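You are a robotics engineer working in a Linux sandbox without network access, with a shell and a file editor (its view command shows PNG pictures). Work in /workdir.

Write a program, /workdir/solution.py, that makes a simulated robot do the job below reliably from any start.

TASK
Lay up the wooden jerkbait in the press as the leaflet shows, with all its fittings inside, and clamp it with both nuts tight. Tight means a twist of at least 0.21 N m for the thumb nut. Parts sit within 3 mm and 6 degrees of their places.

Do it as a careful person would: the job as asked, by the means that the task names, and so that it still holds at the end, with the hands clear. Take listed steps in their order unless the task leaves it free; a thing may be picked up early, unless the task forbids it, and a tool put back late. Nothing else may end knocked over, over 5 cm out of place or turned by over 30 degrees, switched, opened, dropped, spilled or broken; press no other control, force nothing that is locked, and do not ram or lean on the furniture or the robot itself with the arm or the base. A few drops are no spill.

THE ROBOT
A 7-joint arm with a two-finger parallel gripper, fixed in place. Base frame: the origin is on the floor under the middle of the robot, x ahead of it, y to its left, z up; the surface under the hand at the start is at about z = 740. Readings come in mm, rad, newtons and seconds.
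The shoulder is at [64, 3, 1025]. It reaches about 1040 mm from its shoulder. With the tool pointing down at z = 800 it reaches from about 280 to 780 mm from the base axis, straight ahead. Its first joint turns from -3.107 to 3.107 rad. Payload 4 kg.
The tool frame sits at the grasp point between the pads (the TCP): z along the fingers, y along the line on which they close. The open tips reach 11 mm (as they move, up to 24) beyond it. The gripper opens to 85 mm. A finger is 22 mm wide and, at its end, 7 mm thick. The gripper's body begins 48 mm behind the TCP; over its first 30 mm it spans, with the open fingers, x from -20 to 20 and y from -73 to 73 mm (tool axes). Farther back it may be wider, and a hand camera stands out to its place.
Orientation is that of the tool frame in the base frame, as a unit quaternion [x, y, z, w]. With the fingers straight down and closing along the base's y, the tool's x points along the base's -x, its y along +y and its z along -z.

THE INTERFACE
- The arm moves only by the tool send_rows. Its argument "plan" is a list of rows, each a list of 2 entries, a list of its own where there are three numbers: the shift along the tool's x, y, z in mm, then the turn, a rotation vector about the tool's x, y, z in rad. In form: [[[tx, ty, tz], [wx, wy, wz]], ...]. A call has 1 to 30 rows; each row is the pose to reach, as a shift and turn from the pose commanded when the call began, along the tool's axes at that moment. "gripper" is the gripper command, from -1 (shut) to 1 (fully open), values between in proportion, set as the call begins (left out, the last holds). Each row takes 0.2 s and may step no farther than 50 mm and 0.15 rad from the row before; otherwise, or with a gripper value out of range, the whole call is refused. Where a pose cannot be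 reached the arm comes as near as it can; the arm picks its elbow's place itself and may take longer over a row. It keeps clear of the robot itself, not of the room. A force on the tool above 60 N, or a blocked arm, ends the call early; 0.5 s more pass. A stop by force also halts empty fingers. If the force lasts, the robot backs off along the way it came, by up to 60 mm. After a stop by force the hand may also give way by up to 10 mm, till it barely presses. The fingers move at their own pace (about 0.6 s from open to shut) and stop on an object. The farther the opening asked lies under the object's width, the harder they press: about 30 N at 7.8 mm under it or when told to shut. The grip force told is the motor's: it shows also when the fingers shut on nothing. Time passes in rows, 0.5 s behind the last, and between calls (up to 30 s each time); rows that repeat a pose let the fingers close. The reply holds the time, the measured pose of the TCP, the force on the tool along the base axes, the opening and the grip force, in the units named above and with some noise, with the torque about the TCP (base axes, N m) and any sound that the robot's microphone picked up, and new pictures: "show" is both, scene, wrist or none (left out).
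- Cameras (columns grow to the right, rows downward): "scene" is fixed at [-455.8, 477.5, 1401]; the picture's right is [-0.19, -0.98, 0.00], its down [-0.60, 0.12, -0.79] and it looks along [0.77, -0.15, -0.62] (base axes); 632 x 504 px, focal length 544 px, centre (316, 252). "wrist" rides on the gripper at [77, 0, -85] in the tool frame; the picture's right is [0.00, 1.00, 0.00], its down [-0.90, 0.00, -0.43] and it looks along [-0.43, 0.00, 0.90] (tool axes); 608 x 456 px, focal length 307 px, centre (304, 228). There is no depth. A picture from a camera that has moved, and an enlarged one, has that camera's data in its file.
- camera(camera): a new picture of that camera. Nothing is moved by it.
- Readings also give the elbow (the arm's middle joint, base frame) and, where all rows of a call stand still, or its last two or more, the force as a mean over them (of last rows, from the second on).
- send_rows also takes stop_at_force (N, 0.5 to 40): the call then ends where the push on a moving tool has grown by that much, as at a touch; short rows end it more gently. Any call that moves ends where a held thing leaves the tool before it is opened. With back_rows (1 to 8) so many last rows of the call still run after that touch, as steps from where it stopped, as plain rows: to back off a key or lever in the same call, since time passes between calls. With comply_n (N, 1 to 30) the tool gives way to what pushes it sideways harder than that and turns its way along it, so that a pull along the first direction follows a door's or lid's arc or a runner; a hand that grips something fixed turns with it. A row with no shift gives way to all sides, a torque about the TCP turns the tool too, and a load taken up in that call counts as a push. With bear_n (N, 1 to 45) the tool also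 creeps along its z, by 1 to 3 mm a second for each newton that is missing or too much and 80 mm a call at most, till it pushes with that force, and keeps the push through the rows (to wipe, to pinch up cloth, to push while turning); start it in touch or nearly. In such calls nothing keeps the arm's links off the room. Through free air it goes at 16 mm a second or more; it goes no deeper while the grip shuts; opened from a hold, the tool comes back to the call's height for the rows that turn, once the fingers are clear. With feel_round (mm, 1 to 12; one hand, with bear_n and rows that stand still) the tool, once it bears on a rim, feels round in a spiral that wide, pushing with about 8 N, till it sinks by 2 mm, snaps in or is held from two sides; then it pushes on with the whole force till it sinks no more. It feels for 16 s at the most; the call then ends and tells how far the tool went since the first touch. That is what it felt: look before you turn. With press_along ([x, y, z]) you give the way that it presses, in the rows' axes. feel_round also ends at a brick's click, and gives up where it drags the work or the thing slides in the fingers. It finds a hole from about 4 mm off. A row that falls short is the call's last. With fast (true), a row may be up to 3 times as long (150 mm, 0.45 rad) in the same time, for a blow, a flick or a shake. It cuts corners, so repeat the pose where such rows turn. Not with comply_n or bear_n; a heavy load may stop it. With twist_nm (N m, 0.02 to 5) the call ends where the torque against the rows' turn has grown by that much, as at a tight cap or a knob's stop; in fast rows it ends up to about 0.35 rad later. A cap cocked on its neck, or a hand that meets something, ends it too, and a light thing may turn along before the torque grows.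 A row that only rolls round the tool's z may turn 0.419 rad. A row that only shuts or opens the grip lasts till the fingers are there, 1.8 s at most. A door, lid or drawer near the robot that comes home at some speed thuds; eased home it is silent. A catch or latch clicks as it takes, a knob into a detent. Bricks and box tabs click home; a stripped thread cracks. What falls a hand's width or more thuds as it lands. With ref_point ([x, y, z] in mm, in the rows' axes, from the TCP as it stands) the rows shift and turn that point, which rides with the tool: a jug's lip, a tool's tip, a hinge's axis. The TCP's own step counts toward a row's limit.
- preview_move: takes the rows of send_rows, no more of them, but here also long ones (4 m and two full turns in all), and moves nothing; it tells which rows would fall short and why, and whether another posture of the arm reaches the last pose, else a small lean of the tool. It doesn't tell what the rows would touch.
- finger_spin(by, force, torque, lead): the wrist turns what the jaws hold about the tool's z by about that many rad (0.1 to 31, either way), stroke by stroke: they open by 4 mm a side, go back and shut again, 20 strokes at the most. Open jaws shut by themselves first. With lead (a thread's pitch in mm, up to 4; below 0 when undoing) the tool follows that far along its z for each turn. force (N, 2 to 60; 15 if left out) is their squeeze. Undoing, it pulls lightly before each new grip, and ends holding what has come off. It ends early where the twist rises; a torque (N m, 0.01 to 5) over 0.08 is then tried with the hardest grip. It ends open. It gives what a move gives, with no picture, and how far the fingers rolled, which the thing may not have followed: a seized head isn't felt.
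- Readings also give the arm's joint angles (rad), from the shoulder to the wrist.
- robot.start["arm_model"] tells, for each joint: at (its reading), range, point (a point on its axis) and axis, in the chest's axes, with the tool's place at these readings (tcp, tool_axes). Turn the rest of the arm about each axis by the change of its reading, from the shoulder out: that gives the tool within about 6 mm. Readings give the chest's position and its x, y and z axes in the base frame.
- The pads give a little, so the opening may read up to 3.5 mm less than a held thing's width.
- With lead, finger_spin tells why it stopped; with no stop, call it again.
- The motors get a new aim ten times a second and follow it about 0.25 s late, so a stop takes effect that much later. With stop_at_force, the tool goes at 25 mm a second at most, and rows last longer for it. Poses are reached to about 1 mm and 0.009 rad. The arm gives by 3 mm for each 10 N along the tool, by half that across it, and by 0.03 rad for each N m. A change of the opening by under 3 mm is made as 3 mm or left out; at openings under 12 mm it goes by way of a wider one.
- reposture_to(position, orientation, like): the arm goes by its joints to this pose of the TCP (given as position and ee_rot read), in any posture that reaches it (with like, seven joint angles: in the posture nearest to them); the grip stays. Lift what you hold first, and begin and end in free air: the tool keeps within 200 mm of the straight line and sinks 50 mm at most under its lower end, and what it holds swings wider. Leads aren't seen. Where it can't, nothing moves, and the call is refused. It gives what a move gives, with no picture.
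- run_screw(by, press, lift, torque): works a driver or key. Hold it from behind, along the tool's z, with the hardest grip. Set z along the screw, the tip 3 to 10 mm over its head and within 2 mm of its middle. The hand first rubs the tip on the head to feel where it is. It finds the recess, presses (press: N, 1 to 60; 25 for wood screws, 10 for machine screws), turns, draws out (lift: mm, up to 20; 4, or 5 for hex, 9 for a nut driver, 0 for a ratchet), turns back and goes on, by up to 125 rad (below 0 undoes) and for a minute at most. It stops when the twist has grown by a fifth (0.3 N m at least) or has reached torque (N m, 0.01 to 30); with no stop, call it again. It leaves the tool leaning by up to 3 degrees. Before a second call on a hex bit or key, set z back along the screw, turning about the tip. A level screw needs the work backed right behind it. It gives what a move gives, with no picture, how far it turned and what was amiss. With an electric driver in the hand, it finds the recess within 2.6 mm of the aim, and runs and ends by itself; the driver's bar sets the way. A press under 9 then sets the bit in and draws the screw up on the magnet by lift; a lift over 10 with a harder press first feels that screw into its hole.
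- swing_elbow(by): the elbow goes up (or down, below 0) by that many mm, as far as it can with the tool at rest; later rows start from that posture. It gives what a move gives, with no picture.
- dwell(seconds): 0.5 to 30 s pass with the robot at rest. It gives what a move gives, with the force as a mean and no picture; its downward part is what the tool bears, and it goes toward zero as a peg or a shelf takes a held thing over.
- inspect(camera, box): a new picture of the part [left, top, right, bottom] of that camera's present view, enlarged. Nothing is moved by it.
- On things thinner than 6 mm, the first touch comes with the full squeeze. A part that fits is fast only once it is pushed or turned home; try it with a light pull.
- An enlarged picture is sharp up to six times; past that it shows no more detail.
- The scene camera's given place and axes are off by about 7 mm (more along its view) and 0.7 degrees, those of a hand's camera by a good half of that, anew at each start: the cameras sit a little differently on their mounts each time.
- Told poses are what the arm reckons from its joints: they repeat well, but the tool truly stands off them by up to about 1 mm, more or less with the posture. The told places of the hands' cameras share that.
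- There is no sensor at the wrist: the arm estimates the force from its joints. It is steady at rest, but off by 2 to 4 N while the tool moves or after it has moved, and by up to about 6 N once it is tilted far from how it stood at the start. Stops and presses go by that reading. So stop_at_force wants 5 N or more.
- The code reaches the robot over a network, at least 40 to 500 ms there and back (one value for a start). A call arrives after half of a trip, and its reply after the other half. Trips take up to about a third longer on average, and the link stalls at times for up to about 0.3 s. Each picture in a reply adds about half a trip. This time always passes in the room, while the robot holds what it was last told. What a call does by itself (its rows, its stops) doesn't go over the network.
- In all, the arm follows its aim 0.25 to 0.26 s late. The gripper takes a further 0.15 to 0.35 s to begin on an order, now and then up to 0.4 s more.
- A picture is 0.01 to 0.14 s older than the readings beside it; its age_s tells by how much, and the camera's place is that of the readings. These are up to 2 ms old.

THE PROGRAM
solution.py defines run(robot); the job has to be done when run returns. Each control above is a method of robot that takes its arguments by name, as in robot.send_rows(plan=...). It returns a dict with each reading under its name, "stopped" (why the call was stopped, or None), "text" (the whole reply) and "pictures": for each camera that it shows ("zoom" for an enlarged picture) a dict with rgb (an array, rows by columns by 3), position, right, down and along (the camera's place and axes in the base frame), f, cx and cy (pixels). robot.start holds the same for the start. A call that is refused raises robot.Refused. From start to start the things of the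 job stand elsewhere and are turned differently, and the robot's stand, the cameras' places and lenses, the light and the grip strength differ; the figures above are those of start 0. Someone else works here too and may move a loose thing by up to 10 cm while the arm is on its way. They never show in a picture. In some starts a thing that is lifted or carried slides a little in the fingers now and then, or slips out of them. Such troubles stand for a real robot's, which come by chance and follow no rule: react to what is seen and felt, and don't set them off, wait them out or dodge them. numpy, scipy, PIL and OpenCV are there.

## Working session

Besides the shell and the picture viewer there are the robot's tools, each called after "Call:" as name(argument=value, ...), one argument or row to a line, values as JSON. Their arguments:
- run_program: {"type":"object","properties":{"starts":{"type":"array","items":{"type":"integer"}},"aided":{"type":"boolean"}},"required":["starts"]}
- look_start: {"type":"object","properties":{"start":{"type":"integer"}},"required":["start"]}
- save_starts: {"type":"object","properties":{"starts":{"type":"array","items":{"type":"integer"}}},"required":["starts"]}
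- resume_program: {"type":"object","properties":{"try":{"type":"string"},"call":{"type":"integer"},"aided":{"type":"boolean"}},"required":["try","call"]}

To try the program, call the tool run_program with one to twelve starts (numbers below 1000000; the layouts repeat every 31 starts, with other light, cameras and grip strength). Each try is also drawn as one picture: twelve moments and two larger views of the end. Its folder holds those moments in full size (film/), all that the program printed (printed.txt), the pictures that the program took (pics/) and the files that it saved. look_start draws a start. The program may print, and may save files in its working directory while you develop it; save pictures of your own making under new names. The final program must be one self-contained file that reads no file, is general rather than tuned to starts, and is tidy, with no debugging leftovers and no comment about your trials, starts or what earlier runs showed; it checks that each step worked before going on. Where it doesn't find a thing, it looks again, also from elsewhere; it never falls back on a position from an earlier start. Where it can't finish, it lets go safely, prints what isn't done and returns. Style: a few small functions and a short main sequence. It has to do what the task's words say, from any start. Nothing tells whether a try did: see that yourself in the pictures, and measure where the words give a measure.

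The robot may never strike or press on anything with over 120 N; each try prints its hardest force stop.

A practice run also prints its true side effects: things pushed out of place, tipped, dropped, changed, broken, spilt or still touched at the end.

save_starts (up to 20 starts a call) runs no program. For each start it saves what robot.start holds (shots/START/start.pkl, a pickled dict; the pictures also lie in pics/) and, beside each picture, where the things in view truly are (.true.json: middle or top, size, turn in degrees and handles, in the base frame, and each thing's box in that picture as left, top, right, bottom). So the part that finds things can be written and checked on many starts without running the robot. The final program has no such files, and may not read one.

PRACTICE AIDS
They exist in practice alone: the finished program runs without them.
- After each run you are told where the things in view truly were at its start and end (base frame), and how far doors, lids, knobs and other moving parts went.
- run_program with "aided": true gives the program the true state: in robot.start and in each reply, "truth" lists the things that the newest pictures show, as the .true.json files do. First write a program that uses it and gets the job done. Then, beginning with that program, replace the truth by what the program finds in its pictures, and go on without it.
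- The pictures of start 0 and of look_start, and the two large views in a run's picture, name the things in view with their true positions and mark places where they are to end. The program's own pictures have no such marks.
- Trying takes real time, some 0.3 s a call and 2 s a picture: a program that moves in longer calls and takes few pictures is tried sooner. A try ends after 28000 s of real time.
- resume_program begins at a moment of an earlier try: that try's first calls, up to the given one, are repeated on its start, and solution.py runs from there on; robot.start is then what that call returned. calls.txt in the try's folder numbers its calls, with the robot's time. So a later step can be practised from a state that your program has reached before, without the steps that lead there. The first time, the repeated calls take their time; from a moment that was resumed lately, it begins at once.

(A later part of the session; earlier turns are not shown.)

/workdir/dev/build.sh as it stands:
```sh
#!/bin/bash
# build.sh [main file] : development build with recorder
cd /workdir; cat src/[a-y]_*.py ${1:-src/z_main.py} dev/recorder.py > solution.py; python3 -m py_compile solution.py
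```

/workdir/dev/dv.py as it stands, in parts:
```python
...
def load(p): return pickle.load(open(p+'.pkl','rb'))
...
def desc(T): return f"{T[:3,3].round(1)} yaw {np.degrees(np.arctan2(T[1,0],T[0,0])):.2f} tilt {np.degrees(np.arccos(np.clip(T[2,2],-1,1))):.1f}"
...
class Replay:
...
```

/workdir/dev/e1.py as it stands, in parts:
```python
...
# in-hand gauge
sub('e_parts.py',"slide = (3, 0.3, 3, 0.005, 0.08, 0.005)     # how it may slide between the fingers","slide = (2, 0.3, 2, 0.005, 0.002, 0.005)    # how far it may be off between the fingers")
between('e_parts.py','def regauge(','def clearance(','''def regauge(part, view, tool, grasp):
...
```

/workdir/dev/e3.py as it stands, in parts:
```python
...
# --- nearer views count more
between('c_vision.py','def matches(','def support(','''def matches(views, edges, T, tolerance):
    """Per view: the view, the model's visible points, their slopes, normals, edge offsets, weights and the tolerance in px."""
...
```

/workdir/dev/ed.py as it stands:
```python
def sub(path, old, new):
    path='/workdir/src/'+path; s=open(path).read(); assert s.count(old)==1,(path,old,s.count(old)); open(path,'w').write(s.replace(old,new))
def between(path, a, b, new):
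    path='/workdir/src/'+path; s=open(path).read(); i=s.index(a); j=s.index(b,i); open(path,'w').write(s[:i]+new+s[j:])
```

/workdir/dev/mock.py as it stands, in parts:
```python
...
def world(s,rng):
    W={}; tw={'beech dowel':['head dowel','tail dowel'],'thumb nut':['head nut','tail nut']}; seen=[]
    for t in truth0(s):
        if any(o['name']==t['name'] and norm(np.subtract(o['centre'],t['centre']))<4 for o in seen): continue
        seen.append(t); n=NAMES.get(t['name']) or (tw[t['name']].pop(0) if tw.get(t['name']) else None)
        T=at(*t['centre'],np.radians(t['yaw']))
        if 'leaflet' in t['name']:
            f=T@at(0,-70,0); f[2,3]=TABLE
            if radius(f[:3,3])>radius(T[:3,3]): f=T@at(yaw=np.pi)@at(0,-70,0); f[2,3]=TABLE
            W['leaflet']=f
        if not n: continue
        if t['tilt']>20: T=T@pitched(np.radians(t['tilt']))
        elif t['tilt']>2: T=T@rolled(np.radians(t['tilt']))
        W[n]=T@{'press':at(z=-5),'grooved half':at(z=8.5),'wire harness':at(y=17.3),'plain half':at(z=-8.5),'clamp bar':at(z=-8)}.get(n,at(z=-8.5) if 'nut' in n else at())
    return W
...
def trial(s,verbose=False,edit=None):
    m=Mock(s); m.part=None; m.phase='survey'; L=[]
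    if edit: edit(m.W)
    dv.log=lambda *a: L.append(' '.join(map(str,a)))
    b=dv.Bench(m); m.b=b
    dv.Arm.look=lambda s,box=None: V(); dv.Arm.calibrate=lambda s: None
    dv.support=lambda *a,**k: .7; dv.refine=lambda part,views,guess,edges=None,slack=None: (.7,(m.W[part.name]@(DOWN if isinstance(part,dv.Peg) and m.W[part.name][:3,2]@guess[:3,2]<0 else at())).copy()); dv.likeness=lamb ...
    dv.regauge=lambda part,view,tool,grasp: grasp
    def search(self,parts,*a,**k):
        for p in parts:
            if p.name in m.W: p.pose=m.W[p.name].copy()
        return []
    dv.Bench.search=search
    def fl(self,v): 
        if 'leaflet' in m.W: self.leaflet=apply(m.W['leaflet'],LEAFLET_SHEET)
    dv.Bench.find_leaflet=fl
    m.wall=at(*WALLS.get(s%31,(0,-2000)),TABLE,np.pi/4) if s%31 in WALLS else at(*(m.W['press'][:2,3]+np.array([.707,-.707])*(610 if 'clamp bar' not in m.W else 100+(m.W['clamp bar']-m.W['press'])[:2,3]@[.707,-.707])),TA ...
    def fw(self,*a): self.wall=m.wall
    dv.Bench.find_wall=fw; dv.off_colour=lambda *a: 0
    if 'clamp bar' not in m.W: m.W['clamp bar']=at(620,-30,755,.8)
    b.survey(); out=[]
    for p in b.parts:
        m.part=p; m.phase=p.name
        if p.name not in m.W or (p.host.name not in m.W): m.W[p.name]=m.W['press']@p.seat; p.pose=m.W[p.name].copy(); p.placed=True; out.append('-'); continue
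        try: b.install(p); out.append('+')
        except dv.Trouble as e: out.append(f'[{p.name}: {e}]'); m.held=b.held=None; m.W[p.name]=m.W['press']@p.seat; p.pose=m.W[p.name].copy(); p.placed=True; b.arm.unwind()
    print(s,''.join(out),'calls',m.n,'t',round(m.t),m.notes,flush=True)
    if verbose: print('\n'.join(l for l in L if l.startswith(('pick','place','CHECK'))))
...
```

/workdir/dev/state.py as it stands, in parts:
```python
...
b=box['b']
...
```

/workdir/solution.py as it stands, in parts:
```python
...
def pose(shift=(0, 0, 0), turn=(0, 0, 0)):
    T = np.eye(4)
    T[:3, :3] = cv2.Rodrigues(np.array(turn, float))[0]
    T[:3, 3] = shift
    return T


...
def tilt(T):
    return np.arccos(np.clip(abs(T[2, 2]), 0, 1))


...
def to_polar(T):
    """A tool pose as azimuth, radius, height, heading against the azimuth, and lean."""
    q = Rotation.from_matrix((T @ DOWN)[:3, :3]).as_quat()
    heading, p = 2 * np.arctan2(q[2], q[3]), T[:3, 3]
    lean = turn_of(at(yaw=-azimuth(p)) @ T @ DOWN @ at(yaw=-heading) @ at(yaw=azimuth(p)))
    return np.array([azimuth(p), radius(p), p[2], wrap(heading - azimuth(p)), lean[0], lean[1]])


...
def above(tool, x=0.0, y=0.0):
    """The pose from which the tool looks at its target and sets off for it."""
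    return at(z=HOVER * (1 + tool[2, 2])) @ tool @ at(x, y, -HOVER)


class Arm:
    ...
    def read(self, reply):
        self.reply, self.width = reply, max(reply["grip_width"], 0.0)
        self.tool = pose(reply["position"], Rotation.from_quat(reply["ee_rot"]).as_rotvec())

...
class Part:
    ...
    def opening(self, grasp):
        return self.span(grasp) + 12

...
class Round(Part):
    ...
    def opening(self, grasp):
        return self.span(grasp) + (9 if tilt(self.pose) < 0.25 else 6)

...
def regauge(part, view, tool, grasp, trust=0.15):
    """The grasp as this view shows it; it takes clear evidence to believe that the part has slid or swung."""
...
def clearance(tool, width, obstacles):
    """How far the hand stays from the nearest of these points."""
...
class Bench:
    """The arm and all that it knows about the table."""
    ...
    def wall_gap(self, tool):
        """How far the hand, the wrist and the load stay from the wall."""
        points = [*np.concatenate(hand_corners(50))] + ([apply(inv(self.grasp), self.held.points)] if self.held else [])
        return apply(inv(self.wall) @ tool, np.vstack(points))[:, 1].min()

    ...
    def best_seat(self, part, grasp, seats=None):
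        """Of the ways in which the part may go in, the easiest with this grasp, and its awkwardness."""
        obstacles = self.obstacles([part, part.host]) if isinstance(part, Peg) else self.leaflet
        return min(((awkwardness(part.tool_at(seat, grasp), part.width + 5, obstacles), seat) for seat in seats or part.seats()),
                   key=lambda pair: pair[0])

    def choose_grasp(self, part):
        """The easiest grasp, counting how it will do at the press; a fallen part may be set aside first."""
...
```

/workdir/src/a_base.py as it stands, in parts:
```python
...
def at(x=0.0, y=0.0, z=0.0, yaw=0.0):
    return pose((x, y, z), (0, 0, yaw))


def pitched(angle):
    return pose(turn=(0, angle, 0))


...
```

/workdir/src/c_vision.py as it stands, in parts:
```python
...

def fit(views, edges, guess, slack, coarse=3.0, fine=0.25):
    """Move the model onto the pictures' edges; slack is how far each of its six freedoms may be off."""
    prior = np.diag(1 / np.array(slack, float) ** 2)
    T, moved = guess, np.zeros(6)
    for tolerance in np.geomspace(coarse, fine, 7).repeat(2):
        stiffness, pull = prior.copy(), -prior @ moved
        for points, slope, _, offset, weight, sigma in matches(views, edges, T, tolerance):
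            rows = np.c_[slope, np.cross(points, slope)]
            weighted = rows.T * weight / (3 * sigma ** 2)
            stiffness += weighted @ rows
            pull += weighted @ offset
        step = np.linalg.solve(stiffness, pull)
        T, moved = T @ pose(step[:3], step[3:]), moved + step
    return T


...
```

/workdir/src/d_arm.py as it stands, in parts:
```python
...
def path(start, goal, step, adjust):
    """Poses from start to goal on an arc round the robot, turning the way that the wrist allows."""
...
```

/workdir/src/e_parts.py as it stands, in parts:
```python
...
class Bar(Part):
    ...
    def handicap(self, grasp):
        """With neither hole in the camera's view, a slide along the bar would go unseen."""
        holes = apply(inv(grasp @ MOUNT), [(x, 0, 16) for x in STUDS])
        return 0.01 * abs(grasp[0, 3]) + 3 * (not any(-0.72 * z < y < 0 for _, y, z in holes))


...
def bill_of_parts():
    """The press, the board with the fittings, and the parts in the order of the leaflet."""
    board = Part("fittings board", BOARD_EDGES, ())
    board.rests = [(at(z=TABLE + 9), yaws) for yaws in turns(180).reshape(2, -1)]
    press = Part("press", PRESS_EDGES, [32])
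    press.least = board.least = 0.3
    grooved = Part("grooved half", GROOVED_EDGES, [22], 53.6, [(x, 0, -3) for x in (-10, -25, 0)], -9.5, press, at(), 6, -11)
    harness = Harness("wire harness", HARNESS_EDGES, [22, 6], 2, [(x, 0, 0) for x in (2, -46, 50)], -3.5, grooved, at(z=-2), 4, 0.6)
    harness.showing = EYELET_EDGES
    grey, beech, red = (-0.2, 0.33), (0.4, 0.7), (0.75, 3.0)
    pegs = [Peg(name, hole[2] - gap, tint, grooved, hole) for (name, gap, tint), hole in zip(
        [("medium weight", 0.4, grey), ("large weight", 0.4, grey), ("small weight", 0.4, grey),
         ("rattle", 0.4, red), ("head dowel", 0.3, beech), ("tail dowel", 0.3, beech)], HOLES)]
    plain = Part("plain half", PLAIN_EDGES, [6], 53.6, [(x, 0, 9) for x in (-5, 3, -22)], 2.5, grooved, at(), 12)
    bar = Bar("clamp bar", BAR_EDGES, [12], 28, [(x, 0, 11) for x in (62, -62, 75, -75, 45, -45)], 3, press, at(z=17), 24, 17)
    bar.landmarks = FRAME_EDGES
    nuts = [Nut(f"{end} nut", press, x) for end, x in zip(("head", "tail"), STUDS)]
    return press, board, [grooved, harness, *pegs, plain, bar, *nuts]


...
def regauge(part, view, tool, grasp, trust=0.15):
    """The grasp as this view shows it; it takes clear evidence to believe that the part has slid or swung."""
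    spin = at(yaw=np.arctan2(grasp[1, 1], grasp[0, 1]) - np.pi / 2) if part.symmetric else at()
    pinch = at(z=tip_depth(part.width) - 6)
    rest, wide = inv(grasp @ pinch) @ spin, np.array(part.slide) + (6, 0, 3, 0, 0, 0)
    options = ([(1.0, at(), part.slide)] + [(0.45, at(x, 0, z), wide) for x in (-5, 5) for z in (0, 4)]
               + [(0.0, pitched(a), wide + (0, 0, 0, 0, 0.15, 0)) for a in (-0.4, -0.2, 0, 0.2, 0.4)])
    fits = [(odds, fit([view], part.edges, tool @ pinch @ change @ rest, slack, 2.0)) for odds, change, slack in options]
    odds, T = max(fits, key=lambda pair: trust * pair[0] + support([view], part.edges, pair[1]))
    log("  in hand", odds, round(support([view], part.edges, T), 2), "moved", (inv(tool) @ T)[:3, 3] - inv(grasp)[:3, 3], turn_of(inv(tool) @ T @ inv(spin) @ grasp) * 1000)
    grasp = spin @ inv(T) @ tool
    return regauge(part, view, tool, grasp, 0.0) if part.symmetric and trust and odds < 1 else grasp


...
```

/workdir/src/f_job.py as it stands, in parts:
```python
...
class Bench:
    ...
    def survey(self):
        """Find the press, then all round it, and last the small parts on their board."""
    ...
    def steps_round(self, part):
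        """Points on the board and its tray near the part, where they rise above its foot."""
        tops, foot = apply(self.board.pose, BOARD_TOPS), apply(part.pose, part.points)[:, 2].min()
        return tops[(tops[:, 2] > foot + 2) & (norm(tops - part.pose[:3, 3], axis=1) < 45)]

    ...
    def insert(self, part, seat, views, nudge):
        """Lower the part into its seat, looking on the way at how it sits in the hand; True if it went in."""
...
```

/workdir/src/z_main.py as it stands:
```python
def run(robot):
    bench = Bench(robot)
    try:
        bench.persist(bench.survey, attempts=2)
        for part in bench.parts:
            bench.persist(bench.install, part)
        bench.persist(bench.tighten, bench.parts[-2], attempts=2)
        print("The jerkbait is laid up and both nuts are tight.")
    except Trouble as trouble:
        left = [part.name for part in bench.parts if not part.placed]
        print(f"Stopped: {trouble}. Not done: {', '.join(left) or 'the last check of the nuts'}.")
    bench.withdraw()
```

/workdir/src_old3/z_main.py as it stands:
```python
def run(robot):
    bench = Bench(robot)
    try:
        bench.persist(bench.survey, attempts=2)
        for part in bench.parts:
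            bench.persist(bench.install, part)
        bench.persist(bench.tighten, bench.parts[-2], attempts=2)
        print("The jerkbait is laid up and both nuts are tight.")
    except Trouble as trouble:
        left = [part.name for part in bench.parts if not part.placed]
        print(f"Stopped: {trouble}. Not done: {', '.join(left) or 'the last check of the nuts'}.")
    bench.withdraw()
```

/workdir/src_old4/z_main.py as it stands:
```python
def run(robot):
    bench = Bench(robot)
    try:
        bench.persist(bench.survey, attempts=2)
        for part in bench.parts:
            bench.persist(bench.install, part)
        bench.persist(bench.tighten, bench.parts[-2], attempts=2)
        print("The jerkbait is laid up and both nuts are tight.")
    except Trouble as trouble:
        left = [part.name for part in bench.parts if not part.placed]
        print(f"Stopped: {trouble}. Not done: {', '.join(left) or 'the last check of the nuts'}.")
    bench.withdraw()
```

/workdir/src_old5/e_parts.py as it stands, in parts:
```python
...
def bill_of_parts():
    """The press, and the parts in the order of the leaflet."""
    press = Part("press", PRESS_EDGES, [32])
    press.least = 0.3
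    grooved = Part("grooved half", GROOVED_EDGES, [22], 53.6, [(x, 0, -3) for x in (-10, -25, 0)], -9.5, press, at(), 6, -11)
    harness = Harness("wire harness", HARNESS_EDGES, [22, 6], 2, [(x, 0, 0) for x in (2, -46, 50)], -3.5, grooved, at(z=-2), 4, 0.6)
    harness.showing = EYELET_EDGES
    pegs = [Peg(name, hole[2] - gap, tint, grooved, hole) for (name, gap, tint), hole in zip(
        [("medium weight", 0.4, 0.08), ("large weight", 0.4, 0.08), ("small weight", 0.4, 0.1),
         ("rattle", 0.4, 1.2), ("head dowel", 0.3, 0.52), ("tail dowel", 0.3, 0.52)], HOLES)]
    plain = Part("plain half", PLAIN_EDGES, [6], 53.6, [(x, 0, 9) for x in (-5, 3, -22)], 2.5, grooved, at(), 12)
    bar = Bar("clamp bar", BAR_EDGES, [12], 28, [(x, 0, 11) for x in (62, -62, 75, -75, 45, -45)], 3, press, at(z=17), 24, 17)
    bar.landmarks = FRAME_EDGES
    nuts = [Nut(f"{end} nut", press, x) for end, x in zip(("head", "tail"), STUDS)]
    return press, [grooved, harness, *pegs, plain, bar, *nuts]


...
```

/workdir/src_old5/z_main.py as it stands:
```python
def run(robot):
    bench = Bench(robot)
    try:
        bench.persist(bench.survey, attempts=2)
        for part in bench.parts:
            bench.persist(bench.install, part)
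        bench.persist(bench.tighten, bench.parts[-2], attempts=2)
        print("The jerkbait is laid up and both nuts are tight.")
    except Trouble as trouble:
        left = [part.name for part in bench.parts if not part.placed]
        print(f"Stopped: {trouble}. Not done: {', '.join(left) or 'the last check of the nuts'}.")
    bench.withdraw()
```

View /workdir/dev/t1.png

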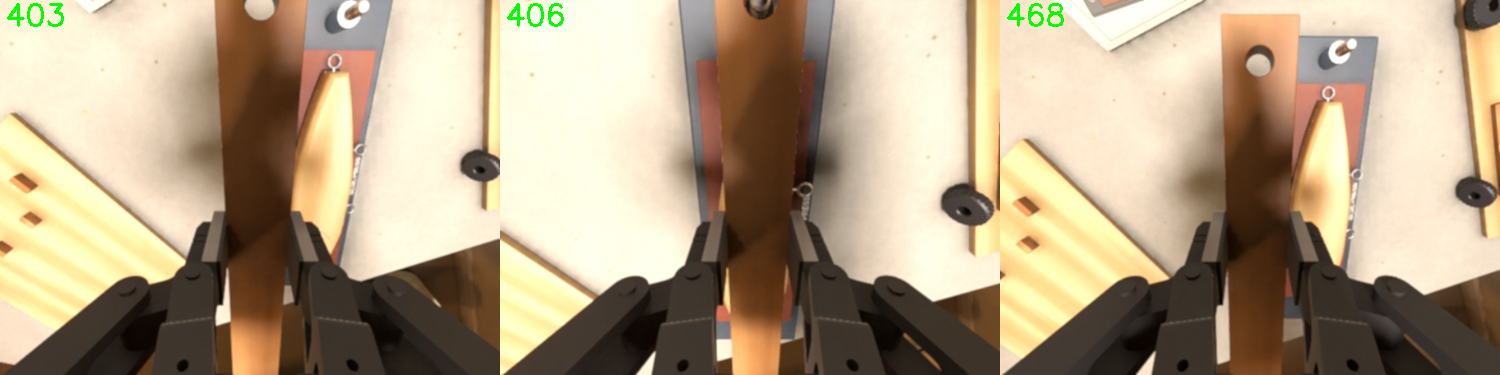

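```bash
cd /workdir && cat > /tmp/e.py <<'E'
import sys; sys.path.insert(0,'/workdir/dev')
from ed import *
sub('e_parts.py','press.least = board.least = 0.3','press.least = 0.3')
sub('e_parts.py','-0.72 * z < y < 0','-0.6 * z < y < 0')
sub('e_parts.py','(62, -62, 75, -75, 45, -45)','(55, -55, 70, -70, 40, -40)')
sub('c_vision.py','''def fit(views, edges, guess, slack, coarse=3.0, fine=0.25):
    """Move the model onto the pictures' edges; slack is how far each of its six freedoms may be off."""
    prior = np.diag(1 / np.array(slack, float) ** 2)
    T, moved = guess, np.zeros(6)
''','''def fit(views, edges, guess, slack, coarse=3.0, fine=0.25, head_start=(0, 0, 0)):
    """Move the model onto the pictures' edges; slack is how far each of its six freedoms may be off."""
    prior = np.diag(1 / np.array(slack, float) ** 2)
    T, moved = guess @ at(*head_start), np.r_[head_start, 0, 0, 0]
''')
between('e_parts.py','    options = ([(1.0, at()','    odds, T = max','''    options = ([(1.0, 0, (0, 0, 0), part.slide)] + [(0.45, 0, (x, 0, z), wide) for x in (-5, 5) for z in (0, 4)]
               + [(0.0, a, (0, 0, 0), wide + (0, 0, 0, 0, 0.15, 0)) for a in (-0.4, -0.2, 0, 0.2, 0.4)])
    fits = [(odds, fit([view], part.edges, tool @ pinch @ pitched(a) @ rest, slack, 2.0, head_start=shift @ rest[:3, :3]))
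            for odds, a, shift, slack in options]
''')
E
python3 /tmp/e.py; cat dev/replay.py | head -30; cat dev/state.py; cat dev/m_resume.py
```

```text
from dv import *
import dv
exec(open('/workdir/src/z_main.py').read(),dv.__dict__)
def replay(name,stop=None,first=0):
    rp=Replay(name,stop); dv.log=lambda *a: rp.n>=first and print(f'[{rp.n}]',*a)
    box={}; init=dv.Bench.__init__
    def grab(self,r): box['b']=self; init(self,r)
    dv.Bench.__init__=grab
    try: dv.run(rp)
    except rp.End as e: print(e)
    dv.Bench.__init__=init
    return box['b']
if __name__=='__main__':
    replay(sys.argv[1],None,int(sys.argv[2]) if len(sys.argv)>2 else 0)
"""state.py run call srcdir : dump the Bench state at this call of a run"""
import sys,glob,pickle
sys.path.insert(0,'/workdir/dev')
import dv
from dv import *
run,call=sys.argv[1],int(sys.argv[2])
G={}; exec(open(f'/workdir/runs/{run}/solution.py').read().split('# ---- development recorder')[0],G); G['log']=lambda *a:None
rp=Replay(run,call); box={}; init=G['Bench'].__init__
def grab(self,r): box['b']=self; init(self,r)
G['Bench'].__init__=grab
spot={}; pick=G['Bench'].pick
def pk(self,part): spot.setdefault('s',apply(part.pose,(0,0,-17))); pick(self,part)
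G['Bench'].pick=pk
try: G['run'](rp)
except rp.End as e: print(e)
b=box['b']
pickle.dump(dict(start=rp.start,mount=b.arm.mount,leaflet=b.leaflet,spot=spot.get('s'),parts=[(p.pose,p.last_seen,p.placed) for p in [b.press]+b.parts]),open(f'/workdir/dev/state_{run}_{call}.pkl','wb'))
print([(p.name,p.placed,p.pose is not None) for p in b.parts])
def restore(robot, name):
    import pickle
    S = pickle.load(open(f"/workdir/dev/state_{name}.pkl", "rb"))
    robot.start = dict(robot.dwell(seconds=0.5), pictures=S["start"]["pictures"])
    bench = Bench(robot)
    bench.arm.mount, bench.leaflet, bench.clear_spot = S["mount"], S["leaflet"], S["spot"]
    for p, (a, b, c) in zip([bench.press] + bench.parts, S["parts"]):
        p.pose, p.last_seen, p.placed = a, b, c
    return bench

def run(robot):
    bench = restore(robot, NAME)
    for part in [p for p in bench.parts if not p.placed][:COUNT]:
        bench.persist(bench.install, part)
    bench.withdraw()
```

```bash
cd /workdir && grep -l "\[111\]   in hand 0.45" runs/02[78]*/log.txt; cat > dev/t_reg.py <<'E'
from dv import *
import dv; dv.log=lambda *a:None
run,stop=sys.argv[1],int(sys.argv[2])
G={}; exec(open(f'/workdir/runs/{run}/solution.py').read().split('# ---- development recorder')[0],G); G['log']=lambda *a:None
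rp=Replay(run,stop); old=G['regauge']
def both(part,view,tool,grasp,trust=.15):
    o=old(part,view,tool,grasp,trust)
    if trust:
        n=dv.regauge(part,view,tool,grasp); d=inv(n)[:3,3]-inv(o)[:3,3]
        if norm(d)>.2 or norm(inv(o)[:3,3]-inv(grasp)[:3,3])>2: print(run,rp.n,part.name,'old',inv(o)[:3,3]-inv(grasp)[:3,3],'new',inv(n)[:3,3]-inv(grasp)[:3,3])
    return o
G['regauge']=both
try: G['run'](rp)
except rp.End as e: print(e)
E
cd dev; (python3 t_reg.py 028_start133 420; python3 t_reg.py 027_start112 100) > /tmp/w0 2>&1 & python3 t_reg.py $(basename $(dirname $(grep -l "\[111\]   in hand 0.45" ../runs/02[78]*/log.txt))) 330 2>&1 | tail; wait; cat /tmp/w0
```

```text
runs/028_start60/log.txt
028_start60 111 grooved half old [4.43 0.19 3.44] new [4.42 0.19 3.45]
end
028_start133 403 clamp bar old [5.   0.07 1.23] new [0.06 0.06 1.07]
end
end
```

```bash
cd /workdir && python3 - <<'E'
s=open('dev/mock.py').read()
s=s.replace("        if not n: continue\n","        if t['name']=='weights board': W['fittings board']=at(*t['centre'][:2],749,np.radians(t['yaw']))\n        if not n: continue\n")
s=s.replace("    b.survey();","    if 'fittings board' not in m.W: m.W['fittings board']=at(*{5:(650,100.5),9:(636,285),19:(622,91.5),27:(651.7,124.7)}.get(s%31,m.W['clamp bar'][:2,3]+(-63,63)),749,np.radians({5:-46.2,9:-47.8,19:-50,27:-39}.get(s%31,-45)))\n    dv.fit=lambda v,e,g,*a,**k: g\n    b.survey();")
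open('dev/mock.py','w').write(s)
s=open('dev/state.py').read()
s=s.replace("leaflet=b.leaflet,","leaflet=b.leaflet,wall=b.wall,board=b.board.pose,middle=b.middle,"); open('dev/state.py','w').write(s)
s=open('dev/m_resume.py').read()
s=s.replace("    for p, (a","    bench.wall, bench.board.pose, bench.middle = S['wall'], S['board'], S['middle']\n    for p, (a"); open('dev/m_resume.py','w').write(s)
E
cd dev; (timeout 560 python3 mock.py 5 19 v | grep "calls\|dowel\|bar" ) > /tmp/m0 2>&1 & timeout 560 python3 mock.py 28 27 9 v 2>&1 | grep "calls\|large\|bar\|pick.*nut\|Error" > /tmp/m1; wait; cut -c1-150 /tmp/m0 /tmp/m1 | grep -v CHECK
```

```text
5 ++++++++++++ calls 458 t 908 {('unreach', 'tail dowel'): -717.0}
pick head dowel [  0.37 626.65 771.31  -0.51  -0.48  -0.85] grasp [-18.31   0.    19.37] 0.6 [0 0 0 0 0 0 0]
place head dowel [  0.64 584.87 801.37  -1.23   0.57   0.2 ]
pick tail dowel [  0.34 561.21 773.6    0.99  -0.    -0.  ] grasp [-20.6  -8.5  -0. ] 1.57 [0 0 0 0 0 0 0]
pick tail dowel [  1.26 458.63 770.84   0.82   0.71  -0.67] grasp [-18.31  -0.    19.37] 0.6 [0 0 0 0 0 0 0]
place tail dowel [  0.59 506.14 801.37  -0.66   0.37   0.47]
pick clamp bar [  0.11 695.53 781.46   0.66  -0.    -0.  ] grasp [55.    0.   26.46] 0.0 [0 0 0 0 0 0 0]
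place clamp bar [  0.69 578.41 839.46   0.29  -0.     0.  ]
19 ++++++++++++ calls 442 t 894 {}
pick head dowel [  0.17 688.84 783.02  -1.11  -0.     0.  ] grasp [ 0.    0.   24.02] 0.0 [0 0 0 0 0 0 0]
place head dowel [  0.67 457.73 806.02   0.04  -0.    -0.  ]
pick tail dowel [ -0.04 513.17 781.96   1.75   0.25   0.05] grasp [-14.78   0.    19.52] 0.6 [0 0 0 0 0 0 0]
place tail dowel [  0.85 430.99 801.52  -2.23   0.47  -0.37]
pick clamp bar [  0.09 664.7  781.46   0.61  -0.    -0.  ] grasp [55.    0.   26.46] 0.0 [0 0 0 0 0 0 0]
place clamp bar [  0.68 470.08 839.46  -1.27   0.     0.  ]
28 ++++++++++++ calls 462 t 935 {('unreach', 'large weight'): -723.9}
pick large weight [  0.42 507.22 764.6   -1.21  -0.     0.  ] grasp [-17.6   5.5   0. ] 1.57 [0 0 0 0 0 0 0]
pick large weight [  1.56 570.14 769.38   0.81   0.78  -0.74] grasp [-13.83  -0.    19.89] 0.5 [0 0 0 0 0 0 0]
place large weight [  0.77 559.06 801.89   0.5   -0.24   0.44]
pick clamp bar [  0.1  659.01 780.39  -2.45  -0.07  -0.06] grasp [55.    0.   26.46] 0.0 [0 0 0 0 0 0 0]
place clamp bar [  0.88 556.11 839.46   1.18   0.    -0.  ]
pick head nut [  0.42 566.77 776.26  -0.98  -0.     0.  ] grasp [ 0.   -0.   27.76] 0.0 [0 0 0 0 0 0 0]
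pick tail nut [  0.35 622.91 776.26   0.05  -0.    -0.  ] grasp [ 0.   -0.   27.76] 0.0 [0 0 0 0 0 0 0]
27 ++++++++++++ calls 458 t 923 {}
pick large weight [  0.4  514.21 764.6   -1.15  -0.     0.  ] grasp [-17.6   5.5  -0. ] 1.57 [0 0 0 0 0 0 0]
pick large weight [  1.45 538.45 771.22   0.81   0.7   -0.67] grasp [-15.67  -0.    19.05] 0.6 [0 0 0 0 0 0 0]
place large weight [  1.   523.46 801.05   1.93  -0.56  -0.21]
pick clamp bar [  0.16 705.36 781.46   0.73  -0.    -0.  ] grasp [55.    0.   26.46] 0.0 [0 0 0 0 0 0 0]
place clamp bar [  0.92 564.46 839.46  -0.34   0.     0.  ]
pick head nut [  0.35 605.48 776.26   0.28  -0.    -0.  ] grasp [-0.    0.   27.76] 0.0 [0 0 0 0 0 0 0]
pick tail nut [  0.39 647.17 776.26  -0.    -0.     0.  ] grasp [ 0.   -0.   27.76] 0.0 [0 0 0 0 0 0 0]
9 ++++++++++[head nut: I can't get at the head nut]+ calls 333 t 621 {}
pick large weight [  0.4  698.95 783.04  -1.22  -0.     0.  ] grasp [ 0.   -0.   24.04] 0.0 [0 0 0 0 0 0 0]
place large weight [  0.93 576.26 806.04  -0.04  -0.    -0.  ]
pick clamp bar [  0.36 722.16 782.84   0.37   0.05  -0.14] grasp [52.45  0.   27.84] 0.15 [0 0 0 0 0 0 0]
place clamp bar [  0.89 638.42 840.84  -0.53  -0.08  -0.13]
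pick tail nut [  0.64 698.85 777.41  -0.1   -0.01  -0.12] grasp [ 0.56 -2.09 28.91] 0.12 [0 0 0 0 0 0 0]
```

```bash
cd /workdir && grep -A7 "pick .* nut" runs/028_start102/log.txt | cut -c1-130 | head -30; cat > dev/t_n.py <<'E'
from dv import *
import dv; dv.log=lambda *a:None
run=sys.argv[1]
G={}; exec(open(f'/workdir/runs/{run}/solution.py').read().split('# ---- development recorder')[0],G); G['log']=lambda *a:None
rp=Replay(run); old=G['Bench'].choose_grasp; out=[]
def cg(self,part):
    if tilt(part.pose)>.25 and part.symmetric: out.append((rp.n,part.name,self.leaflet,self.wall,[(p.pose if p.pose is None else p.pose.copy(),p.placed) for p in [self.press]+self.parts]))
    return old(self,part)
G['Bench'].choose_grasp=cg
try: G['run'](rp)
except rp.End as e: print(e)
pickle.dump(out,open(f'/workdir/dev/fallen_{run}.pkl','wb'))
E
cd dev; (python3 t_n.py 028_start102; python3 t_n.py 028_start129) & (python3 t_n.py 028_start133; python3 t_n.py 028_start121); wait
cat > t_n2.py <<'E'
from dv import *
import dv; dv.log=lambda *a:None
class R: start=pickle.load(open('/workdir/shots/0/start.pkl','rb'))
for run,B in (('028_start102',(635.9,285.3,-47.7)),('028_start133',(634.8,284.9,-48)),('028_start129',(650,100.3,-46.2)),('028_start121',(612.3,98.9,-45))):
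    for n,name,leaf,wall,P in load(f'/workdir/dev/fallen_{run}')[:6]:
        b=Bench(R); b.leaflet,b.wall=leaf,wall; b.board.pose=at(*B[:2],749,np.radians(B[2]))
        for p,(T,pl) in zip([b.press]+b.parts,P): p.pose,p.placed=T,pl
        part=[p for p in b.parts if p.name==name][0]; T0=part.pose
        try:
            g=b.choose_grasp(part); tool=part.pose@g
            print(run,n,name,desc(T0),'->',to_polar(tool),g[:3,3],'gap',round(clearance(tool,part.opening(g),b.steps_round(part)),1),'direct',b.best_seat(part,g)[0]<99,'wall',round(b.wall_gap(above(tool))))
        except Trouble as e: print(run,n,name,desc(T0),e)
E
python3 t_n2.py
```

```text
[372] pick head nut [  0.64 699.79 777.55   0.01   0.    -0.02] grasp [-0.   -0.   27.76] 0.0 [ 1.33  0.55  0.37  1.73 -0.28  0.6 
[377]   confirm head nut 0.73 shift [0.84 0.16 0.54] at [621.74 419.45 750.33] tilt 0.0 colour 0.0
[380]   feel None short -0.59 [0.9, -0.9, 0.7]
[381]   confirm head nut 0.69 shift [-0.07  0.1  -0.26] at [621.67 419.55 750.07] tilt 0.0 colour 0.0
[383]   feel None short -0.63 [0.5, -1.9, 0.7]
[384]   width 27.5 43.6
[386] place head nut [  1.09 483.52 840.07   0.07   0.     0.  ]
[390]   host press 0.57 0.6 shift [0.05 1.   0.09] at [410.36 478.52 772.04] tilt 0.0
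--
[492] pick tail nut [  0.68 528.66 767.75  -1.49  -0.51  -0.04] grasp [-3.96  0.06 28.69] 0.5 [ 1.09  0.32  0.24  2.05 -0.28  0.51
[497]   confirm tail nut 0.67 shift [ 0.21  1.47 -1.13] at [488.13 315.8  748.13] tilt 1.0 colour 0.0
[500]   feel None short -0.95 [2.3, 0.3, -1.4]
[501]   confirm tail nut 0.65 shift [-0.08 -0.2  -0.26] at [488.05 315.6  747.87] tilt 1.001 colour 0.0
[503]   feel None short -0.23 [2.2, 0.4, -1.6]
[504]   width 27.5 44.3
[506] place tail nut [  0.84 709.66 842.21   1.88  -0.48  -0.15]
[511]   host press 0.44 0.35 shift [ 0.6  -0.03  0.49] at [411.17 478.36 773.27] tilt 0.0
The jerkbait is laid up and both nuts are tight.
The jerkbait is laid up and both nuts are tight.
Stopped: I get no hold of the tail dowel. Not done: tail dowel, plain half, clamp bar, head nut, tail nut.
The jerkbait is laid up and both nuts are tight.
028_start102 492 tail nut [487.9 314.3 749.3] yaw 135.00 tilt 58.2 -> [  0.68 528.62 767.06  -1.49  -0.61  -0.05] [-3.14  0.05 28.71] gap 6.8 direct True wall 450
028_start102 497 tail nut [488.1 315.8 748.1] yaw 134.97 tilt 57.3 -> [  0.68 529.57 766.28  -1.48  -0.6   -0.05] [-3.14  0.03 28.71] gap 6.3 direct True wall 448
028_start133 603 tail nut [487.5 313.8 748.6] yaw 135.03 tilt 59.1 -> [  0.68 527.93 766.09  -1.49  -0.63  -0.05] [-3.14  0.04 28.71] gap 5.5 direct True wall 452
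028_start133 608 tail nut [488.5 315.1 747.7] yaw 134.99 tilt 57.4 -> [  0.68 529.48 765.82  -1.49  -0.6   -0.05] [-3.14  0.04 28.71] gap 4.9 direct True wall 447
028_start129 250 head dowel [661.9 224.7 753. ] yaw -179.01 tilt 90.1 -> [  0.37 647.19 773.73   1.08  -0.    -0.  ] [-20.73   0.17   9.98] gap 99.0 direct False wall 277
028_start129 255 head dowel [662.2 225.1 752.6] yaw 152.37 tilt 89.8 -> [  0.37 647.64 773.27   1.07  -0.    -0.  ] [-20.69   0.17  10.06] gap 99.0 direct False wall 277
028_start129 270 head dowel [193.6 452.6 752.9] yaw 148.37 tilt 89.3 -> [  1.25 458.28 770.91   0.81   0.71  -0.68] [-18.3   -0.14  19.35] gap 99.0 direct True wall 428
028_start129 275 head dowel [194.3 452.8 751.9] yaw 130.68 tilt 92.1 -> [  1.25 458.27 769.43   0.8    0.73  -0.7 ] [-18.26  -0.15  19.3 ] gap 99.0 direct True wall 424
028_start129 333 tail dowel [586.7 178.  754.3] yaw 75.54 tilt 87.5 -> [  0.35 564.74 775.24  -2.14  -0.61   0.39] [-20.18  -0.03  17.63] gap 8.7 direct True wall 341
028_start129 338 tail dowel [587.  178.6 751.9] yaw 73.60 tilt 90.7 -> [  0.34 561.8  772.61   0.99  -0.    -0.  ] [-20.61   0.01 -10.24] gap 7.9 direct False wall 294
028_start121 188 large weight [526.1 203.4 747.4] yaw -41.94 tilt 90.3 -> [  0.43 504.96 765.17  -1.21  -0.     0.  ] [-17.79   0.    -9.91] gap 13.7 direct False wall 329
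028_start121 193 large weight [526.4 202.9 746.8] yaw 130.58 tilt 90.2 -> [  0.43 504.97 764.58  -1.21  -0.     0.  ] [-17.7    0.   -10.06] gap 13.2 direct False wall 328
028_start121 202 large weight [526.5 202.8 746.9] yaw 126.75 tilt 90.1 -> [  0.43 505.07 764.65  -1.21  -0.     0.  ] [-17.72   0.   -10.03] gap 13.1 direct False wall 328
028_start121 207 large weight [526.4 203.1 747.3] yaw -40.33 tilt 91.0 -> [  0.43 505.08 765.02  -1.21  -0.     0.  ] [-17.91  -0.02   9.69] gap 13.4 direct False wall 329
028_start121 216 large weight [526.5 203.  747.1] yaw -35.35 tilt 90.8 -> [  0.43 505.15 764.86  -1.21  -0.     0.  ] [-17.88  -0.04   9.75] gap 13.3 direct False wall 329
028_start121 221 large weight [526.7 202.7 747.3] yaw 86.74 tilt 90.1 -> [  0.43 504.35 766.35   1.93  -0.34  -0.13] [-19.    -0.04  12.39] gap 7.3 direct True wall 442
```

```bash
cd /workdir && dev/build.sh
```

```text
(no output)
```

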